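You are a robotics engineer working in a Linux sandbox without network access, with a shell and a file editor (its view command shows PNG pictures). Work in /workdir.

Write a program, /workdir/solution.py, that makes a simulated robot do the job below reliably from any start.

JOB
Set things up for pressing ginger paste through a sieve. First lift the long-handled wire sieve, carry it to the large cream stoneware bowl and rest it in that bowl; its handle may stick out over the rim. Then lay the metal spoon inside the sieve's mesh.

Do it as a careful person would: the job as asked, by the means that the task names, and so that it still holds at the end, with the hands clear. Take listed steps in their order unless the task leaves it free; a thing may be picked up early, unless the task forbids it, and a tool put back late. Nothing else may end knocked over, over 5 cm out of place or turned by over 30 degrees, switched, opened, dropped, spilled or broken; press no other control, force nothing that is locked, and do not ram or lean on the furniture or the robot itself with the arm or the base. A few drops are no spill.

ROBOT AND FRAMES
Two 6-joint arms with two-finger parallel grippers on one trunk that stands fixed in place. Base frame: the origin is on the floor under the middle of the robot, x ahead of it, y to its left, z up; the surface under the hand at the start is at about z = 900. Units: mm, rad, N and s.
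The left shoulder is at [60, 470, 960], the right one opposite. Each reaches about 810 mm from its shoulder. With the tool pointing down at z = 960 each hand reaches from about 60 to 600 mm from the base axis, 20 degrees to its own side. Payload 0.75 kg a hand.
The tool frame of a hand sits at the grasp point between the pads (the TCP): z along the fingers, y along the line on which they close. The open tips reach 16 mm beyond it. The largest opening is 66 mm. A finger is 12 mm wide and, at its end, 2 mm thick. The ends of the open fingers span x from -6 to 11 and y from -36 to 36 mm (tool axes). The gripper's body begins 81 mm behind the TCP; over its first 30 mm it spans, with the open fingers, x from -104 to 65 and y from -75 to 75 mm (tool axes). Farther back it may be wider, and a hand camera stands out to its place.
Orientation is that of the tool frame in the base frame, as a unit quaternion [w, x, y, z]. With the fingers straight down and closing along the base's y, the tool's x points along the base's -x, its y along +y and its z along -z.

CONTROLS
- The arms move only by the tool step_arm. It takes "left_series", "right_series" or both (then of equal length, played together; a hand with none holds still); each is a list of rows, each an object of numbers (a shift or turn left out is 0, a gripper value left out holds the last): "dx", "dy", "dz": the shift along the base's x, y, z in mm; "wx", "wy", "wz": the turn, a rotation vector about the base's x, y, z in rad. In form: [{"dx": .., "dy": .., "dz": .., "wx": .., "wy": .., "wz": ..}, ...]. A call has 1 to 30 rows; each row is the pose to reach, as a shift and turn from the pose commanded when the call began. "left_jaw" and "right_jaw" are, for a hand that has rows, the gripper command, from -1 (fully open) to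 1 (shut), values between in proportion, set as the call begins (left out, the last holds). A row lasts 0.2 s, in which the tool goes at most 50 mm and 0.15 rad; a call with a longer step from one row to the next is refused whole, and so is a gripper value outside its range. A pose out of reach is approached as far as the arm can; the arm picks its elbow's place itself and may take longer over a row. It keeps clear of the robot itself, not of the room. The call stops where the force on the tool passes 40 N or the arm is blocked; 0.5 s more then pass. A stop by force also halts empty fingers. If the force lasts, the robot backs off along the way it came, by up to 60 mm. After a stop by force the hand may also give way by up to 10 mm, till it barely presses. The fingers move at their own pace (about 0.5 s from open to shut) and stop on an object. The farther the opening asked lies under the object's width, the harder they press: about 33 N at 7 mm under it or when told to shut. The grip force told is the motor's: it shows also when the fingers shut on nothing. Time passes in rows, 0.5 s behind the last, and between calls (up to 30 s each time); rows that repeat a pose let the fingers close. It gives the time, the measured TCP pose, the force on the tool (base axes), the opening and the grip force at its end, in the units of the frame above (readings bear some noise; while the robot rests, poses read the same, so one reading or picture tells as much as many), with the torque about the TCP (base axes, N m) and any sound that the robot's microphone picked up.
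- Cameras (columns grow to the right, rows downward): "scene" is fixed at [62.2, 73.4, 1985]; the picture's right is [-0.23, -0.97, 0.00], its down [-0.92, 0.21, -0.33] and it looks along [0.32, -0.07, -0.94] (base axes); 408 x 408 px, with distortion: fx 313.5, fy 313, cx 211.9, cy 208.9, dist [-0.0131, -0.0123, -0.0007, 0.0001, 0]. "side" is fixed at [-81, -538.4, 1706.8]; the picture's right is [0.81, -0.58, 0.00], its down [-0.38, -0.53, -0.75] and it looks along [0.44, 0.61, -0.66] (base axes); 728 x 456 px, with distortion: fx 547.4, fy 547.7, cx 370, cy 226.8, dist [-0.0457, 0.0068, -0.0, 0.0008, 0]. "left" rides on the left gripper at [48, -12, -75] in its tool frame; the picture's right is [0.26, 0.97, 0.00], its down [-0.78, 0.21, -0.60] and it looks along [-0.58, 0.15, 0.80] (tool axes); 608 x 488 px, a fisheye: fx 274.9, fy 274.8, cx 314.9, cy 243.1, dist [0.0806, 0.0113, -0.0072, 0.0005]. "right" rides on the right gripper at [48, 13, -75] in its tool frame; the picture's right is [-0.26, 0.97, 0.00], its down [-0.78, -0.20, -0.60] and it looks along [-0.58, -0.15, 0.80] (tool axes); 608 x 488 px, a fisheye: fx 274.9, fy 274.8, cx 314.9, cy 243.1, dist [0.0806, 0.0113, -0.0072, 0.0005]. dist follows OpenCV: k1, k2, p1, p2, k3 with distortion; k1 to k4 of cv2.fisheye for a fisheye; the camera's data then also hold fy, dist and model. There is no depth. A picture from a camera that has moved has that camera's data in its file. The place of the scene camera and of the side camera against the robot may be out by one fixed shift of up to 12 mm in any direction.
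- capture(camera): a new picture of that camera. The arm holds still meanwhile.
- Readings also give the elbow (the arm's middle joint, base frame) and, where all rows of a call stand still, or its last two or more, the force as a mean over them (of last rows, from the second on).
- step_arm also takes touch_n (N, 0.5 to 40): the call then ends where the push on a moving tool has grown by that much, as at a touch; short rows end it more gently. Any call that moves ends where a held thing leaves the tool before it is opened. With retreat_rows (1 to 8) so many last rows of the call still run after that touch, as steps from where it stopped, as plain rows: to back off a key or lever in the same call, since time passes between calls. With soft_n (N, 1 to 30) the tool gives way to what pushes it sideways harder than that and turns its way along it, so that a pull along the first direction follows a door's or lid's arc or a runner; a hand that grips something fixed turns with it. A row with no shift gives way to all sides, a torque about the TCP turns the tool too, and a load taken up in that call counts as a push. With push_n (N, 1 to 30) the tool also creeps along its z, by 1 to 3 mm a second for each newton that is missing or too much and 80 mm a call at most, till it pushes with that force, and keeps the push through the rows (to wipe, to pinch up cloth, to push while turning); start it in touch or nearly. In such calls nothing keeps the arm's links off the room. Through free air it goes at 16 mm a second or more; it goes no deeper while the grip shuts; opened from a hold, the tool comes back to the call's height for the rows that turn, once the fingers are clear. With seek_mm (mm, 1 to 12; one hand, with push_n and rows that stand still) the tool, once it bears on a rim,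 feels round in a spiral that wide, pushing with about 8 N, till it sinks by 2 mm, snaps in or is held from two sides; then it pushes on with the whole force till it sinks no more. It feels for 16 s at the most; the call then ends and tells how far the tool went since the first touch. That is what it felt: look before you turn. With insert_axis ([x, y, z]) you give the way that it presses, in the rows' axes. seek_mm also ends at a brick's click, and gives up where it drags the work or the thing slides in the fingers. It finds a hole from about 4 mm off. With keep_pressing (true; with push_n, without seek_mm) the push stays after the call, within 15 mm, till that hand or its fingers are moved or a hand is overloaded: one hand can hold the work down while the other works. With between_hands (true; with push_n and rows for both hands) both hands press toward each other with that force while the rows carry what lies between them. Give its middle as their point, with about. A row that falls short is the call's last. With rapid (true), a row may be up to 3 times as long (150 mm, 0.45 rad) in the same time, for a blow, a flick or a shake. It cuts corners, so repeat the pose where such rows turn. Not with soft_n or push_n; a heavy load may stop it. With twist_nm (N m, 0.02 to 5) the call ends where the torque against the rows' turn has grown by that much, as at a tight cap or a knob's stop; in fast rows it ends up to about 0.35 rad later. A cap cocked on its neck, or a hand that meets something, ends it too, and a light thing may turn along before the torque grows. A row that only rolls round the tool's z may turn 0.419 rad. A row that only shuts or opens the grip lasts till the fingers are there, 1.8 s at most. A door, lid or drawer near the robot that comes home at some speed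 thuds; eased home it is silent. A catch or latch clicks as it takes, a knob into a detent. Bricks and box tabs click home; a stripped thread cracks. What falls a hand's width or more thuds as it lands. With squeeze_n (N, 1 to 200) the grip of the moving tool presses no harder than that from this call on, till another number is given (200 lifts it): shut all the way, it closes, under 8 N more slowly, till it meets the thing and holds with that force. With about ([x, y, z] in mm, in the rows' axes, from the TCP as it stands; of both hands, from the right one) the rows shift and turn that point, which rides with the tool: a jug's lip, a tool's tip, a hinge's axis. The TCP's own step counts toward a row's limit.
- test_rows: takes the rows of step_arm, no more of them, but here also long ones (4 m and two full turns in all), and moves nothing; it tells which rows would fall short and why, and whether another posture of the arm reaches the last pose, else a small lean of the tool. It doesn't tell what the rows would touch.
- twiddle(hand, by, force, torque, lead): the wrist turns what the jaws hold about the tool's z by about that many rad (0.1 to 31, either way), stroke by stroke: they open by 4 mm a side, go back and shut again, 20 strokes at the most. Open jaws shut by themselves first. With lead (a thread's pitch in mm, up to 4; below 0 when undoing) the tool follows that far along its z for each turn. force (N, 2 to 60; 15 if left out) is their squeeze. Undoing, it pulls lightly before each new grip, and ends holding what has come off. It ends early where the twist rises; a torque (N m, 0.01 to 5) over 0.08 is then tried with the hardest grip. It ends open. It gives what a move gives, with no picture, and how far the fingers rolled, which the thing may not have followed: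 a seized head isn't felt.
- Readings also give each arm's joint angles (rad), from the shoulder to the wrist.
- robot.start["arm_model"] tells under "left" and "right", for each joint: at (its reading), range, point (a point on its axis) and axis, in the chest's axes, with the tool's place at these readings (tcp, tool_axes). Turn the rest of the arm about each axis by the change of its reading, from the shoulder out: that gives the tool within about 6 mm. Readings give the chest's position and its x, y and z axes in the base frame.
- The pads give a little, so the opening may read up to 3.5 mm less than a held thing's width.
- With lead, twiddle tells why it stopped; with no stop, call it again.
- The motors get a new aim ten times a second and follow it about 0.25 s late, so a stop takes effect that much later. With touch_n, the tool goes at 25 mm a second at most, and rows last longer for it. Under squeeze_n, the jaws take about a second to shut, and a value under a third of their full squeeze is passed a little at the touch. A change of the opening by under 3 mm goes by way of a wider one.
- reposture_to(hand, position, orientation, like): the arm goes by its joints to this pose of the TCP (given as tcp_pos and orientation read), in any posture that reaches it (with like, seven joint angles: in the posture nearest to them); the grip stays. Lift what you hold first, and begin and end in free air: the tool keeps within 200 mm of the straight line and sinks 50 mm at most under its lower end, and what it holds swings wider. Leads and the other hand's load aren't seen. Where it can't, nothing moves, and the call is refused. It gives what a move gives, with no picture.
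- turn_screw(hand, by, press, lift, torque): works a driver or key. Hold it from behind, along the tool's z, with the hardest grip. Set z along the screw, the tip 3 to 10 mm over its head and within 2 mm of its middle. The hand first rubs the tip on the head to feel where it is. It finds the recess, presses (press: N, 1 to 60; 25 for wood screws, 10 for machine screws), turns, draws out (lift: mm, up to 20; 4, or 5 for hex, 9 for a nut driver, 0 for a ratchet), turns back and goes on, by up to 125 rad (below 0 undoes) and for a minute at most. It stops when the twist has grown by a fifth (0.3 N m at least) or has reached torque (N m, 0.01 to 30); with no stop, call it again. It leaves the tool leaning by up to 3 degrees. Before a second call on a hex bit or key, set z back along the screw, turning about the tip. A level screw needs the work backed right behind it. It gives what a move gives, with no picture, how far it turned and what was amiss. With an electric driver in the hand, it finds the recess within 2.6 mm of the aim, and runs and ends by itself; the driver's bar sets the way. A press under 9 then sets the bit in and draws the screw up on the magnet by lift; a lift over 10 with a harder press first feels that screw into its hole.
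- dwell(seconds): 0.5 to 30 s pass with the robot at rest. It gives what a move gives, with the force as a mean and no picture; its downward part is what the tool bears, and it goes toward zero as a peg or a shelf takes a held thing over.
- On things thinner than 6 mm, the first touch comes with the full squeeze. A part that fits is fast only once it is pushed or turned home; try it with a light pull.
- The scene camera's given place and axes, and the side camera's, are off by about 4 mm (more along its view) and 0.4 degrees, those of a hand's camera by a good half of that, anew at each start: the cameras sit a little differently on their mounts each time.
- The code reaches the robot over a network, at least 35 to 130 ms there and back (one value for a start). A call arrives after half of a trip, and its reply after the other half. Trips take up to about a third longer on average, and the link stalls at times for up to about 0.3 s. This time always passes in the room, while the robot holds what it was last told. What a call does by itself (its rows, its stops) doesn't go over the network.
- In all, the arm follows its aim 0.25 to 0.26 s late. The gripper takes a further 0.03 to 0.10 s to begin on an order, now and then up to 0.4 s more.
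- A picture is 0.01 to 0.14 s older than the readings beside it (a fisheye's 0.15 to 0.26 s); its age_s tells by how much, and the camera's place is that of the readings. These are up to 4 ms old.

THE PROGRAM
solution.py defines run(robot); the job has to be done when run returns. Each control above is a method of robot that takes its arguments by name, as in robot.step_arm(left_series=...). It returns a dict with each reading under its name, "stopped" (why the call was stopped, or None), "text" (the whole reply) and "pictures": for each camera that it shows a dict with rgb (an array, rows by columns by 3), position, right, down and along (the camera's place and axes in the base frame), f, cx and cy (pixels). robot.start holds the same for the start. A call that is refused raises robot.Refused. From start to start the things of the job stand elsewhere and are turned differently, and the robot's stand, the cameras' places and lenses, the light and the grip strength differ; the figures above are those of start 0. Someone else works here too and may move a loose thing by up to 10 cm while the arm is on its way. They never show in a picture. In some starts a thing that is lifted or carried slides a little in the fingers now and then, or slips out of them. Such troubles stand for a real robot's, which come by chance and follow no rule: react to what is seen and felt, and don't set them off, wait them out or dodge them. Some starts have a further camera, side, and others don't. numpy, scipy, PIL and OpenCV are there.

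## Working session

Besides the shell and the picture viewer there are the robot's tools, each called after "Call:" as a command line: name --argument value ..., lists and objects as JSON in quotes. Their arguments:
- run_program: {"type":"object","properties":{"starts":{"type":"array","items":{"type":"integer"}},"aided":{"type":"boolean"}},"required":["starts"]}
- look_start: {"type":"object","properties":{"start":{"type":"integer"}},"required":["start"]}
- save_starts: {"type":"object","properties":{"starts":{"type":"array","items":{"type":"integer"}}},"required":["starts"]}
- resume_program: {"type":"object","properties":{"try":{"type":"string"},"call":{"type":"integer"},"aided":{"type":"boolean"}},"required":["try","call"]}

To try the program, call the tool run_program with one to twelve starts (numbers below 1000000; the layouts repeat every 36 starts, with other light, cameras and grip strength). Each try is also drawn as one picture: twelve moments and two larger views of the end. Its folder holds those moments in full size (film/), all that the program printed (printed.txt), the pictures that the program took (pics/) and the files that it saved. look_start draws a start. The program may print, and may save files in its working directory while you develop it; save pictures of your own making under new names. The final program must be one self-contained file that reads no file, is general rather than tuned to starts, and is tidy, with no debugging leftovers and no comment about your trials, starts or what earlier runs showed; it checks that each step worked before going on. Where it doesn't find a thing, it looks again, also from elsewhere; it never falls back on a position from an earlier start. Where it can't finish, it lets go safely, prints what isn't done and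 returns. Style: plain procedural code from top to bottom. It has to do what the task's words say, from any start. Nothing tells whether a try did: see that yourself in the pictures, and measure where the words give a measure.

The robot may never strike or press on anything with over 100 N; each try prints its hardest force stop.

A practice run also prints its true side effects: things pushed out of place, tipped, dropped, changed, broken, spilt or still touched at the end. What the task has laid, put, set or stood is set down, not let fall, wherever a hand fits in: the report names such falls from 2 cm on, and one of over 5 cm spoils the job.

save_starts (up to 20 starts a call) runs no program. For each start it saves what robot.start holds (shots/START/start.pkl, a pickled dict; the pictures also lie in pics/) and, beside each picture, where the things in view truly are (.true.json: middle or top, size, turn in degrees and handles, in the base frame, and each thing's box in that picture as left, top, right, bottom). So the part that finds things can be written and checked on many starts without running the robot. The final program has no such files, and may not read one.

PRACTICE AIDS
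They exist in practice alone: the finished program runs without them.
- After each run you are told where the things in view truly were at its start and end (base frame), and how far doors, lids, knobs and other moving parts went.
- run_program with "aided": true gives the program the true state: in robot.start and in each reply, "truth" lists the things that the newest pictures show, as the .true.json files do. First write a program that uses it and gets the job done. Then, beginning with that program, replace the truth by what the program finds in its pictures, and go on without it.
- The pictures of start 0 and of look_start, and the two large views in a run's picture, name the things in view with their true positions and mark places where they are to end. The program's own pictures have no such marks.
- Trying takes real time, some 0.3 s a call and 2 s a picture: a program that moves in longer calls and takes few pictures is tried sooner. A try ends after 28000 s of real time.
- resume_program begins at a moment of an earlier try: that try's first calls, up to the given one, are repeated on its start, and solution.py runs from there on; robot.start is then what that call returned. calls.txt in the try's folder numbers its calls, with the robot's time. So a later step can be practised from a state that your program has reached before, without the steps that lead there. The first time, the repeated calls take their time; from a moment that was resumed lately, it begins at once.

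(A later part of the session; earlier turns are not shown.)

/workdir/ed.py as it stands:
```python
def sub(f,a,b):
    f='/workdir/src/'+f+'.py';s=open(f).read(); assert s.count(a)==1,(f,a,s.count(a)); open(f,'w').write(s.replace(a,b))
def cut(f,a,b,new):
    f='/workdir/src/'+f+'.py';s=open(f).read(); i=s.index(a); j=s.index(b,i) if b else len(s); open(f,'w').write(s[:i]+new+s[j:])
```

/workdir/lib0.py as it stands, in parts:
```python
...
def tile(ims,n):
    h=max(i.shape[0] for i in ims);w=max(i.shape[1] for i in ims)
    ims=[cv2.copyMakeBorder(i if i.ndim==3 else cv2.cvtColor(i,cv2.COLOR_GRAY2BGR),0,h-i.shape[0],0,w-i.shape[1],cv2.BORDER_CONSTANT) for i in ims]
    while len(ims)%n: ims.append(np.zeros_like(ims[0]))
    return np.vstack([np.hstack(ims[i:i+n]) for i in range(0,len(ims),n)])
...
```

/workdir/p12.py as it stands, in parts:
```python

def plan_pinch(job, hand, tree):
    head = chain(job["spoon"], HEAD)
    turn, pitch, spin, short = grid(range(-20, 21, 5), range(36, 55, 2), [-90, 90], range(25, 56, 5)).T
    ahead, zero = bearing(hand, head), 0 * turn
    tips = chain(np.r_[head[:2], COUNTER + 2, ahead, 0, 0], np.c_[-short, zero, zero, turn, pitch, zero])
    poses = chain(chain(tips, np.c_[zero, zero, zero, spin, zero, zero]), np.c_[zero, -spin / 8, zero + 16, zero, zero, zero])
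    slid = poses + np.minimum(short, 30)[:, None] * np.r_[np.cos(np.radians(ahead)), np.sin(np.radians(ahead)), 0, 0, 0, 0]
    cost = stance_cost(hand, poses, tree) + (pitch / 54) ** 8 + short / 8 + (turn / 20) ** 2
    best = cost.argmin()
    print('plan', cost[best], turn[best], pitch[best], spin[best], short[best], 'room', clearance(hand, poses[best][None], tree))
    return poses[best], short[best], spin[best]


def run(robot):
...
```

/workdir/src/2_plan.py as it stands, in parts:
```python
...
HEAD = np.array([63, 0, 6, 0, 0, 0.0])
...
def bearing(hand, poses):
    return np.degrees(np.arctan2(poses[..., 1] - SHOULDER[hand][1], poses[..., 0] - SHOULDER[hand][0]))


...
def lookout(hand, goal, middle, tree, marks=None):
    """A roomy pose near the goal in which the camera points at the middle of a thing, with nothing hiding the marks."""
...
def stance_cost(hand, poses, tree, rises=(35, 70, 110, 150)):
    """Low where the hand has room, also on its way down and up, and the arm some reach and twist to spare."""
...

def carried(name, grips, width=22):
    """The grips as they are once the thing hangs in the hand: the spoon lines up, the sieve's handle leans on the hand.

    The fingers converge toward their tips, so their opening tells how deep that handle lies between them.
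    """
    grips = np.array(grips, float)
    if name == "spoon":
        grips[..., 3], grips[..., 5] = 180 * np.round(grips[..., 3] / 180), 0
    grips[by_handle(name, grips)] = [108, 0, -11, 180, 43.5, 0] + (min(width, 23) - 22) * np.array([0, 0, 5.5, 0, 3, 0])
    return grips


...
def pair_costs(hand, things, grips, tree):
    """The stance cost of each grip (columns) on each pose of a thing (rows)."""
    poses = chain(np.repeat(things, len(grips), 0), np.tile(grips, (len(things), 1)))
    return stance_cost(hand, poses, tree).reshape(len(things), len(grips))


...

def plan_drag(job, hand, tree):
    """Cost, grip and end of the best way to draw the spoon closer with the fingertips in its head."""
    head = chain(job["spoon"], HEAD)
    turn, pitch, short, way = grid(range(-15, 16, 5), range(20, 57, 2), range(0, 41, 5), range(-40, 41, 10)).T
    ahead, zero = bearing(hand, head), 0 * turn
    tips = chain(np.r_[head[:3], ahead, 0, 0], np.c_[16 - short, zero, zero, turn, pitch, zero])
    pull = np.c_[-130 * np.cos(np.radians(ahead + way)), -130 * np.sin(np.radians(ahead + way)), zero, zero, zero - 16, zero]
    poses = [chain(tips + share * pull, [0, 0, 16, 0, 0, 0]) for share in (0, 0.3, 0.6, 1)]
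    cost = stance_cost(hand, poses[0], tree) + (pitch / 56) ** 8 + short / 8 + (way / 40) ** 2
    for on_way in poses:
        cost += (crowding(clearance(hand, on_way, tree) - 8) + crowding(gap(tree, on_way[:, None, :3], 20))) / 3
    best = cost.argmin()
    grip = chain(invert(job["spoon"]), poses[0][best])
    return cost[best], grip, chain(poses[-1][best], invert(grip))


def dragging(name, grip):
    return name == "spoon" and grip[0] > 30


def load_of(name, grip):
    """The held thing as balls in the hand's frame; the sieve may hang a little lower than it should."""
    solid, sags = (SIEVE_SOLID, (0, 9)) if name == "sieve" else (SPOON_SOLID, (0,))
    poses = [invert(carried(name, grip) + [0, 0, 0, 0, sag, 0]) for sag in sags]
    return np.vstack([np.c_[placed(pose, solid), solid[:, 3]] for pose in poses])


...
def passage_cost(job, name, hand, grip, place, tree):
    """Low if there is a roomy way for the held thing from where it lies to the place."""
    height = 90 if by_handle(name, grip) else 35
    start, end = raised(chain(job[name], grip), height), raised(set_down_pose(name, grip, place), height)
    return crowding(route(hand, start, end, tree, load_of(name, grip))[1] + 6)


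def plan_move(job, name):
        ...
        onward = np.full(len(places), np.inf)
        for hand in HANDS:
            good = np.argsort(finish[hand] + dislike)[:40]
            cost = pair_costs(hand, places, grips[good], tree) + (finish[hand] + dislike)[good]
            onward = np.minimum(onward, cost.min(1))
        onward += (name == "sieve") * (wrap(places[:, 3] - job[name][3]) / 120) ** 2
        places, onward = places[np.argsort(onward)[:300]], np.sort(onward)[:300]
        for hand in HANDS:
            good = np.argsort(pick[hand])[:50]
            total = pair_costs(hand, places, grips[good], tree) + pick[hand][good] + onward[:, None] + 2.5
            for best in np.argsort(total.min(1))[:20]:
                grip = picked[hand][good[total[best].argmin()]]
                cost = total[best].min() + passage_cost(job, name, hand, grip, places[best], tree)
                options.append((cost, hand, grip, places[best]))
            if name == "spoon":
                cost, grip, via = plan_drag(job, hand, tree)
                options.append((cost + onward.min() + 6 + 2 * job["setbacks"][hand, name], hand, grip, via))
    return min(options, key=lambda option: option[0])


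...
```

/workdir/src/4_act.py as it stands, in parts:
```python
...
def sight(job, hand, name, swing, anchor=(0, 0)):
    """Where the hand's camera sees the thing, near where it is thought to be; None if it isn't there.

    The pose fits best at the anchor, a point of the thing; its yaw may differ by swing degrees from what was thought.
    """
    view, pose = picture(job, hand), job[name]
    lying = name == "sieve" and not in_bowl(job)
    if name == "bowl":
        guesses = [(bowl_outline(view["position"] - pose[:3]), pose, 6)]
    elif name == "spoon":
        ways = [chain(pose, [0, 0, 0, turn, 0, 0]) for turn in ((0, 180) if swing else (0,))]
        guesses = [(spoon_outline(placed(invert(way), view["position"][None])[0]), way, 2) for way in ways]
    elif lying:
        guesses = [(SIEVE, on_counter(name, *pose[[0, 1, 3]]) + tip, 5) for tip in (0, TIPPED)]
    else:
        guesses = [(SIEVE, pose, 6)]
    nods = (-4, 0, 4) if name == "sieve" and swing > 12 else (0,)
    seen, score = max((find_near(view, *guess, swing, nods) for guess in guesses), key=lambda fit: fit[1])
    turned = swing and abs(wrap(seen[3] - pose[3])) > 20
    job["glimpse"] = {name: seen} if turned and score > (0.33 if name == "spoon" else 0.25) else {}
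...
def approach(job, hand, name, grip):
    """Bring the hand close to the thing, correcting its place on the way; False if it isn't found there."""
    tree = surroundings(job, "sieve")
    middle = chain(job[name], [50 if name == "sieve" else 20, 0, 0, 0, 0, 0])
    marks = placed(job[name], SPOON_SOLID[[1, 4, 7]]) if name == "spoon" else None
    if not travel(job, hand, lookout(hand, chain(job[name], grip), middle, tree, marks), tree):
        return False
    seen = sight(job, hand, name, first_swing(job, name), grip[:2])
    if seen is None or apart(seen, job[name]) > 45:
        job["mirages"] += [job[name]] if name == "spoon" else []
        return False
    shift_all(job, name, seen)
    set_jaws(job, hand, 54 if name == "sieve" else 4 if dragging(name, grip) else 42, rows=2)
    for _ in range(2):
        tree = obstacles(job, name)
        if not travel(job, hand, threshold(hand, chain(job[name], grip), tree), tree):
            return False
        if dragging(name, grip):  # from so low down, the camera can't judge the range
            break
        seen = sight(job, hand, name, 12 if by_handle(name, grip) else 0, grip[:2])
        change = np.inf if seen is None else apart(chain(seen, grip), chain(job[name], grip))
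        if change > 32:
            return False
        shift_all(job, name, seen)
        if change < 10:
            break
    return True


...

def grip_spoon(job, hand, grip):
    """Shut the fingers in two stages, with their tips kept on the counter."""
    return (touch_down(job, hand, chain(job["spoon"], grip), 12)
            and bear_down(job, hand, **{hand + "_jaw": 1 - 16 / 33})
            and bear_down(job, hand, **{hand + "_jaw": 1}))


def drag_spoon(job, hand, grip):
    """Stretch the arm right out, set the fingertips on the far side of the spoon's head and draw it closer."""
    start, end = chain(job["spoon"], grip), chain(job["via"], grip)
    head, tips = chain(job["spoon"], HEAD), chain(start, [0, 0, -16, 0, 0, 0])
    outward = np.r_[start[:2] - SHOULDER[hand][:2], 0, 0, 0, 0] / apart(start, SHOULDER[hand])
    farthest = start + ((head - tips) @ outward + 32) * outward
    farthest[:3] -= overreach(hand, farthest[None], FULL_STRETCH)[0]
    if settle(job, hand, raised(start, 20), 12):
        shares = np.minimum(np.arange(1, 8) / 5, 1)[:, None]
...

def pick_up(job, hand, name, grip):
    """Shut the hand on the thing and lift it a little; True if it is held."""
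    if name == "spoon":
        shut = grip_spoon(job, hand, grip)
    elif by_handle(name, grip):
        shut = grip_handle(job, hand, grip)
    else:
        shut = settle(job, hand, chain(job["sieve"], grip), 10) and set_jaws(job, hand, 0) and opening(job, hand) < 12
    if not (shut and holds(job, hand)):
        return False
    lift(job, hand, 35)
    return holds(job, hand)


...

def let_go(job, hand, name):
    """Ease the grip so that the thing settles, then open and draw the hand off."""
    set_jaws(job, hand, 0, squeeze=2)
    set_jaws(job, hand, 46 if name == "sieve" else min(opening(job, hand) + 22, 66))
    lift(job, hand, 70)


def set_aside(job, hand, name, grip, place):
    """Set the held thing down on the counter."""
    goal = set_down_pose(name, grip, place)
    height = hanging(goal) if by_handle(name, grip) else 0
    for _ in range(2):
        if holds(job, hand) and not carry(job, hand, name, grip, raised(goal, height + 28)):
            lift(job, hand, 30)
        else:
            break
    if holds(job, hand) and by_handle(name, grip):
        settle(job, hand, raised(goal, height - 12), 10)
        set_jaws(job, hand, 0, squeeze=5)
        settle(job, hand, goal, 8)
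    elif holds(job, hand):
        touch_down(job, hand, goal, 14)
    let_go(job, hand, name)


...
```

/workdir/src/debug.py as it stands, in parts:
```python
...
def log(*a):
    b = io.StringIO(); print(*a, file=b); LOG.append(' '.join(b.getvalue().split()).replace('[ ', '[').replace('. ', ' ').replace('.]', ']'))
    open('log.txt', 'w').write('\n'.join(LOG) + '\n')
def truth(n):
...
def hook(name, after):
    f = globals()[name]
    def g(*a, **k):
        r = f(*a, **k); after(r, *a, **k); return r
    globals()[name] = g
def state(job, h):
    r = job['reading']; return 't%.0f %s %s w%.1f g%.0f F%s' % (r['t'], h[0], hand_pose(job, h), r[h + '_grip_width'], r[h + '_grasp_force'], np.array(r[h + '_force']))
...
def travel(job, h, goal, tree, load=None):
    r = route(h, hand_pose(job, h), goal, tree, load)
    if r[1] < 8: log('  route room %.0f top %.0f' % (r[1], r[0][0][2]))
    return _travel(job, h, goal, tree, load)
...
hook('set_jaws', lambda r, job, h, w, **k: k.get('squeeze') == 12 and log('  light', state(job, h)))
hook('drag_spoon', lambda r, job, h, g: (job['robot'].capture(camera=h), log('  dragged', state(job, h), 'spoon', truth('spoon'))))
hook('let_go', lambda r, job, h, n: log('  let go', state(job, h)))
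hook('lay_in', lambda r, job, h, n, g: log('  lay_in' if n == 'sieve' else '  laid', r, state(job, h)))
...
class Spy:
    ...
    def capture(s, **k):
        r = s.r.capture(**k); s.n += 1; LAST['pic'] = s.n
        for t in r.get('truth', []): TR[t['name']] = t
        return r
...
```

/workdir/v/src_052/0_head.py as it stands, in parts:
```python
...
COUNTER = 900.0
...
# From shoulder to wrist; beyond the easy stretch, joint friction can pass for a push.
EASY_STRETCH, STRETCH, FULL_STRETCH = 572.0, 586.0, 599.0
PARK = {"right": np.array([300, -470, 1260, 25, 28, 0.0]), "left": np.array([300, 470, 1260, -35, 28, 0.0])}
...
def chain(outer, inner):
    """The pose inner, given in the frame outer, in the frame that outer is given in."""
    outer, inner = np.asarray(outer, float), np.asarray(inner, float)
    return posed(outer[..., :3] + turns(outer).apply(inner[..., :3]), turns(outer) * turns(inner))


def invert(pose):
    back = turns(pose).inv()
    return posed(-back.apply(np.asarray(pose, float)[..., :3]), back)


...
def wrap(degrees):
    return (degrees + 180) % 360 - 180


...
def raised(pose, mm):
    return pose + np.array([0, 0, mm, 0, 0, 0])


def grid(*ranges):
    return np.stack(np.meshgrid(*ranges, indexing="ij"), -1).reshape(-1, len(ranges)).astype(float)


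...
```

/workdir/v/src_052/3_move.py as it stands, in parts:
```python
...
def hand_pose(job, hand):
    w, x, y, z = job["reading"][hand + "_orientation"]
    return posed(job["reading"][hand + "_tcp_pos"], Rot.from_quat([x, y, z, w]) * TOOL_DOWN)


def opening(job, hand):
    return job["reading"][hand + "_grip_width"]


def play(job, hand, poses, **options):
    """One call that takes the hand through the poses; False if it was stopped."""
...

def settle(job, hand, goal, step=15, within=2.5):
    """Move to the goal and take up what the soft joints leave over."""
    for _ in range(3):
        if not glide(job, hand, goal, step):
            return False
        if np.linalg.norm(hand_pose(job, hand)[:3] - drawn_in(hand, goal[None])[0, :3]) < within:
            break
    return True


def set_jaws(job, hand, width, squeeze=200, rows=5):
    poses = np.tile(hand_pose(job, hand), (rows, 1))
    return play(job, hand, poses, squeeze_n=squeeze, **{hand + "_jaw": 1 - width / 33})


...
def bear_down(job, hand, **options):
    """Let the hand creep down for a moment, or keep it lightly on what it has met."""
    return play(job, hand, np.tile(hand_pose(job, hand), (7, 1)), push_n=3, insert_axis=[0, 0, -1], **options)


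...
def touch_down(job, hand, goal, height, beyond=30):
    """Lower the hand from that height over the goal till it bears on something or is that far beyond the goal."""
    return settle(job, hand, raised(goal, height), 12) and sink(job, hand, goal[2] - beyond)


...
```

```bash
cd /workdir; python - <<'EOF'
import cv2,glob
from lib0 import tile
ims=[]
for r in ('062','063'):
    f=[p for p in sorted(glob.glob('runs/%s*/pics/*right.png'%r)) if '/000_' not in p]
    for i in (1,2,3,5): ims.append(cv2.resize(cv2.imread(f[i])[20:420,60:560],None,fx=.9,fy=.9))
cv2.imwrite('v/a.png',tile(ims,4))
EOF
```

```text
(no output)
```

View /workdir/v/a.png

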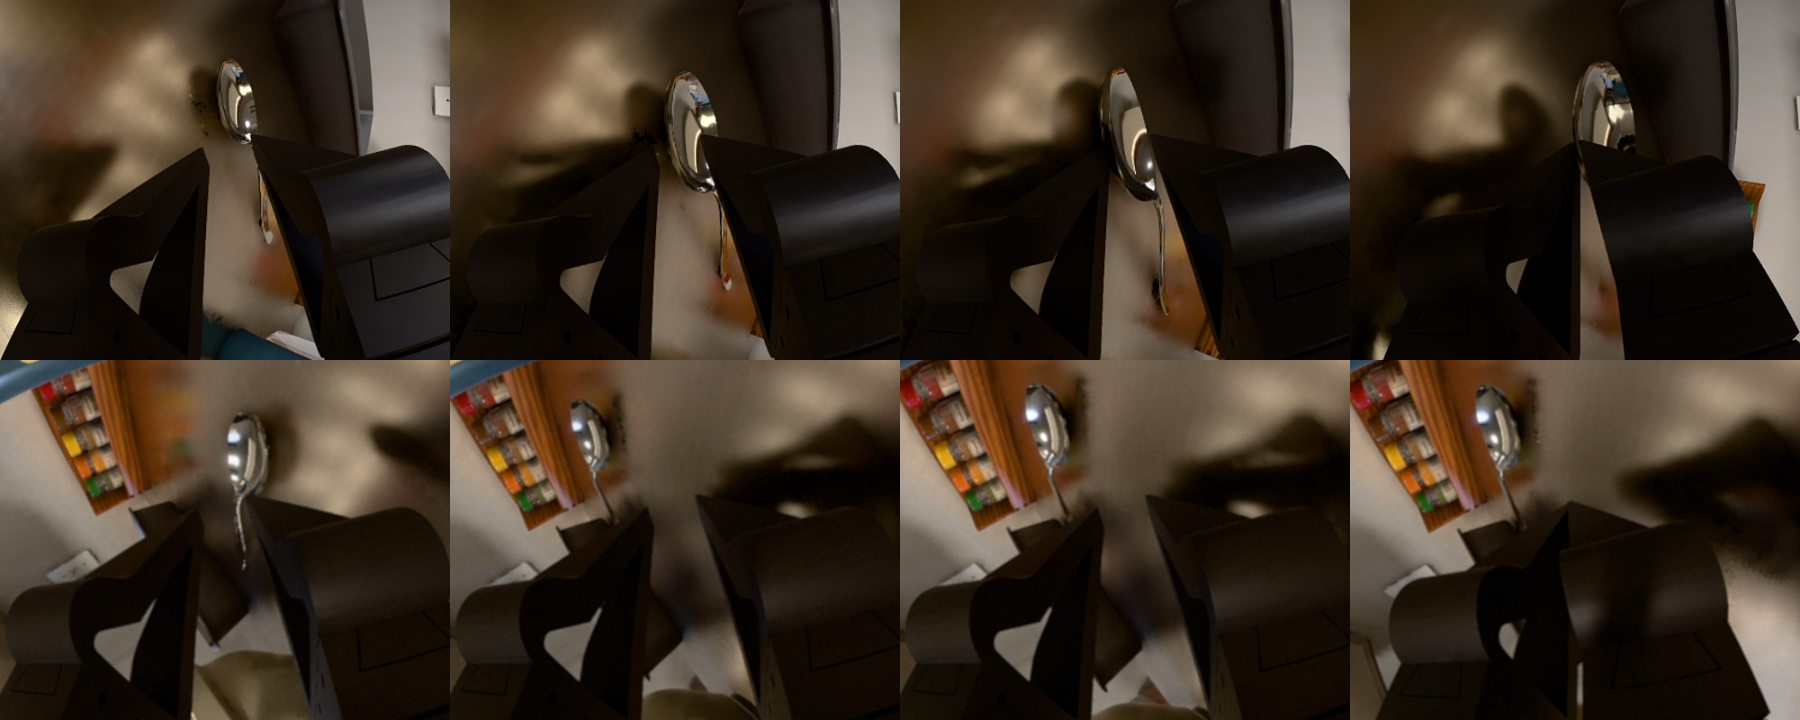

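```bash
cd /workdir; cp -r src v/src_059; cat t_plan2.py; cat t_moved.py | head -30
```

```text
from t_plan import *
from multiprocessing import Pool
def one(s):
    C,tr=clutter(s);b,sv,sp=things(tr);t0=time.time()
    job=dict(clutter=C,bowl=b,sieve=sv,spoon=sp,setbacks=Counter());out=['%2d D=%.0f'%(s,apart(b,SHOULDER['right']))]
    job['ground']=np.array([chain(sv,[-60,0,0,0,0,0])[:2],chain(sv,[150,0,0,0,0,0])[:2],b[:2],sp[:2]])
    for name in('sieve','spoon'):
        for k in range(3):
            c,hand,g,via=plan_move(job,name)
            tree=surroundings(job,'sieve') if name=='spoon' else surroundings(job)
            room=clearance(hand,chain(job[name],g)[None],tree)[0]
            G=carried(name,g)
            if via is None:
                _,rest=plan_rest(job,name,hand,G);h=chain(rest,G)
                out.append('   %s %.1f %s s%.0f y%.0f t%.0f room %.0f -> rest %s hand %s room %.0f'%(name,c,hand,g[0],g[3],g[4],room,wrap((chain(invert(job['sieve']),rest)-[0,0,0,180,0,0]) if name=='spoon' else rest)[3:6],h[2:],clearance(hand,h[None],tree)[0]))
                job[name]=rest
                if name=='sieve': job[name][2]=997;job[name][4]=17
                break
            out.append('   %s %.1f %s s%.0f y%.0f t%.0f room %.0f -> VIA %s'%(name,c,hand,g[0],g[3],g[4],room,via[[0,1,3]]));job[name]=via
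    out[0]+=' %.1fs'%(time.time()-t0)
    return '\n'.join(out)
for l in Pool(2).map(one,eval(sys.argv[1])): print(l)
from dl import *
import pickle,copy
np.set_printoptions(precision=0)
J={**pickle.load(open('v/jobs0.pkl','rb')),**pickle.load(open('v/jobs1.pkl','rb'))}
for L in eval(sys.argv[1]):
    for a in range(0,360,45):
        for d in (95,75,55):
            job=copy.deepcopy(J[L]); job['sieve'][:2]+=d*np.array([np.cos(np.radians(a)),np.sin(np.radians(a))])
            room=gap(surroundings(job),placed(job['sieve'],SIEVE_SOLID),SIEVE_SOLID[:,3])
            if room>0: break
        else: continue
        t0=time.time(); o='L%d a%d d%d room %.0f'%(L,a,d,room)
        for k in range(3):
            c,hand,g,via=plan_move(job,'sieve')
            o+=' | %.1f %s %s'%(c,hand[0],'H%.0f'%g[4] if g[0]>100 else 'R%s'%g[[0,1,3,4]])
            if via is None: break
            o+=' by %s'%wrap(via-job['sieve'])[[0,1,3]]; job['sieve']=via
        if k or c>4: print(o,'%.0fs'%(time.time()-t0),flush=True)
```

```bash
cd /workdir; cat > e_tmp.py <<'EOF'
from ed import *
cut('2_plan','def plan_drag(','def load_of(','''def plan_pinch(job, hand, tree):
    """Cost and grip for a spoon too far off to straddle: the hand lies on its side, short of the spoon's head."""
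    head = chain(job["spoon"], HEAD)
    turn, pitch, spin, short = grid(range(-20, 21, 5), range(36, 55, 2), [-90, 90], range(25, 56, 5)).T
    ahead, zero = bearing(hand, head), 0 * turn
    lower_tips = chain([*head[:2], COUNTER + 2, ahead, 0, 0], np.c_[-short, zero, zero, turn, pitch, zero])
    poses = chain(lower_tips, np.c_[zero + 11, zero, zero + 16, spin, zero, zero])
    cost = stance_cost(hand, poses, tree) + (pitch / 54) ** 8 + short / 8 + (turn / 20) ** 2
    over_stem = abs(wrap(head[3] - ahead)) < 35
    return cost.min() + 1000 * over_stem, chain(invert(job["spoon"]), poses[cost.argmin()])


''')
sub('2_plan','''def carried(name, grips, width=22):''','''def pinching(name, grips):
    return (name == "spoon") & (np.abs(wrap(grips[..., 5])) > 25)


def carried(name, grips, width=22):''')
sub('2_plan','''    if name == "spoon":
        grips[..., 3], grips[..., 5] = 180 * np.round(grips[..., 3] / 180), 0
''','''    if name == "spoon" and not pinching(name, grips).any():
        grips[..., 3], grips[..., 5] = 180 * np.round(grips[..., 3] / 180), 0
''')
cut('2_plan','''            good = np.argsort(pick[hand])[:50]''','''    return min(options, key''','''            good = np.argsort(pick[hand])[:50]
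            cost, taken, lined_up = pick[hand][good], picked[hand][good], grips[good]
            if name == "spoon":
                cost[-1], taken[-1] = plan_pinch(job, hand, tree)
                cost[-1], lined_up[-1] = cost[-1] + 2 + 2 * job["setbacks"][hand, name], taken[-1]
            total = pair_costs(hand, places, lined_up, tree) + cost + onward[:, None] + 2.5
            for best in np.argsort(total.min(1))[:20]:
                grip, place = taken[total[best].argmin()], places[best]
                options.append((total[best].min() + passage_cost(job, name, hand, grip, place, tree), hand, grip, place))
''')
sub('4_act','''    if not travel(job, hand, lookout(hand, chain(job[name], grip), middle, tree, marks), tree):
''','''    upright = chain(grip, [0, 0, 0, 90 * np.sign(grip[5]) * pinching(name, grip), 0, 0])
    if not travel(job, hand, lookout(hand, chain(job[name], upright), middle, tree, marks), tree):
''')
sub('4_act','''4 if dragging(name, grip) else 42''','''20 if pinching(name, grip) else 42''')
sub('4_act','''        if dragging(name, grip):  # from so low down, the camera can't judge the range
            break
''','')
cut('4_act','def grip_spoon(','def pick_up(','''def grip_spoon(job, hand, grip):
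    """Shut the fingers in two stages, with their tips kept on the counter."""
    start, pinch = chain(job["spoon"], grip), pinching("spoon", grip)
    if not touch_down(job, hand, start, 12):
        return False
    for _ in range(2 * pinch):  # the lower finger slides under the rim of the head, at the full stretch of the arm
        under = np.r_[chain(job["spoon"], HEAD)[:2], hand_pose(job, hand)[2:]]
        slide(job, hand, under, push_n=2, insert_axis=[0, 0, -1])
    shut = all(bear_down(job, hand, **{hand + "_jaw": 1 - width / 33}) for width in (10 if pinch else 16, 0))
    if pinch:
        slide(job, hand, raised(start, 20))
    return shut


''')
sub('4_act','''def let_go(job, hand, name):''','''def let_go(job, hand, name, grip):''')
sub('4_act','''    set_jaws(job, hand, 46 if name == "sieve" else min(opening(job, hand) + 22, 66))
''','''    set_jaws(job, hand, 46 if name == "sieve" else min(opening(job, hand) + 22, 66))
    if pinching(name, grip):
        slide(job, hand, chain(hand_pose(job, hand), [0, 0, 25, 0, 0, 0]))
''')
sub('4_act','''        touch_down(job, hand, goal, 14)
    let_go(job, hand, name)''','''        touch_down(job, hand, goal, 14)
    let_go(job, hand, name, grip)''')
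sub('4_act','''        let_go(job, hand, name)
    else:''','''        let_go(job, hand, name, grip)
    else:''')
sub('4_act','''    if dragging(name, grip):
        drag_spoon(job, hand, grip)
        return
''','')
sub('3_move','''def settle(''','''def slide(job, hand, goal, **options):
    """Shift the hand a short way, straight and without turning it."""
    start = hand_pose(job, hand)
    shares = np.minimum(np.arange(1, 10) / 7, 1)[:, None]
    return play(job, hand, start + shares * (goal - start) * [1, 1, 1, 0, 0, 0], **options)


def settle(''')
sub('0_head','''EASY_STRETCH, STRETCH, FULL_STRETCH = 572.0, 586.0, 599.0''','''EASY_STRETCH, STRETCH = 572.0, 586.0''')
sub('debug',"hook('drag_spoon', lambda r, job, h, g: (job['robot'].capture(camera=h), log('  dragged', state(job, h), 'spoon', truth('spoon'))))",
 "hook('slide', lambda r, job, h, g, **k: (job['robot'].capture(camera='scene'), log('  slid', r, state(job, h), 'spoon', truth('spoon'))))")
sub('debug',"hook('let_go', lambda r, job, h, n: log(","hook('let_go', lambda r, job, h, n, g: log(")
EOF
python e_tmp.py; grep -n "FULL_STRETCH\|dragging\|drag" src/[0-4]*.py; sed -i "s/t%.0f room %.0f -> VIA %s'%(name,c,hand,g\[0\],g\[3\],g\[4\],room/t%.0f r%.0f room %.0f -> VIA %s'%(name,c,hand,g[0],g[3],g[4],g[5],room/" t_plan2.py; time OMP_NUM_THREADS=1 python t_plan2.py "[15,22,28,2,14,3]"
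```

```text
15 D=714 21.3s
   sieve 2.8 right s116 y180 t22 room 33 -> rest [-130.   22.    0.] hand [1028.   50.   22.   -0.] room 21
   spoon 72.3 right s72 y175 t0 r52 room 36 -> VIA [ 435.  -60. -156.]
   spoon 4.1 right s10 y180 t24 r0 room 38 -> VIA [ 410. -103.  -66.]
   spoon 1.3 left s0 y0 t36 room 29 -> rest [-10. -20.   4.] hand [998.  38.  -1.  -0.] room 38
22 D=725 13.3s
   sieve 4.4 right s116 y180 t22 room 33 -> rest [-135.   19.    0.] hand [1023.   45.   24.    0.] room 15
   spoon 11.0 right s20 y220 t52 r14 room 27 -> VIA [ 353.  -98. -111.]
   spoon 0.9 left s10 y10 t36 room 37 -> rest [  0. -28.   0.] hand [993.  45.  -9.   0.] room 38
28 D=793 16.5s
   sieve 4.6 right s63 y-125 t14 r-19 room 38 -> VIA [ 426.  -16. -171.]
   sieve 0.9 left s116 y180 t25 room 38 -> rest [125.  31.   0.] hand [1044.  -55.   12.    0.] room 38
   spoon 10.2 right s82 y-147 t-0 r-54 room 36 -> VIA [406. -40. -96.]
   spoon 0.5 left s10 y0 t32 room 38 -> rest [  0. -28.   0.] hand [993. -55. -13.  -0.] room 38
 2 D=707 17.4s
   sieve 2.5 right s116 y180 t22 room 33 -> rest [-140.   22.    0.] hand [1028.   40.   21.    0.] room 21
   spoon 9.1 right s10 y0 t24 r0 room 29 -> VIA [ 410. -126.  -58.]
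   spoon 5.0 left s10 y-10 t40 room 12 -> rest [  0. -28.   0.] hand [993.  40.  -5.   0.] room 36
14 D=707 16.3s
   sieve 2.5 right s116 y180 t22 room 33 -> rest [-140.   22.    0.] hand [1028.   40.   21.    0.] room 21
   spoon 18.7 right s0 y10 t44 r14 room 38 -> VIA [ 433. -131.  -65.]
   spoon 6.8 left s-12 y-20 t40 room 12 -> rest [-10. -20.   4.] hand [1005.   28.    3.   -0.] room 31
 3 D=871 8.4s
   sieve 4.4 right s116 y180 t22 r0 room 33 -> VIA [ 450.   61. -158.]
   sieve 0.9 left s116 y180 t22 room 38 -> rest [125.  31.   0.] hand [1044.  -55.   12.    0.] room 38
   spoon 2.0 left s0 y-10 t48 room 28 -> rest [  0. -28.   0.] hand [1000.  -55.    3.    0.] room 28
real	0m47.556s
user	1m32.036s
sys	0m0.597s
```

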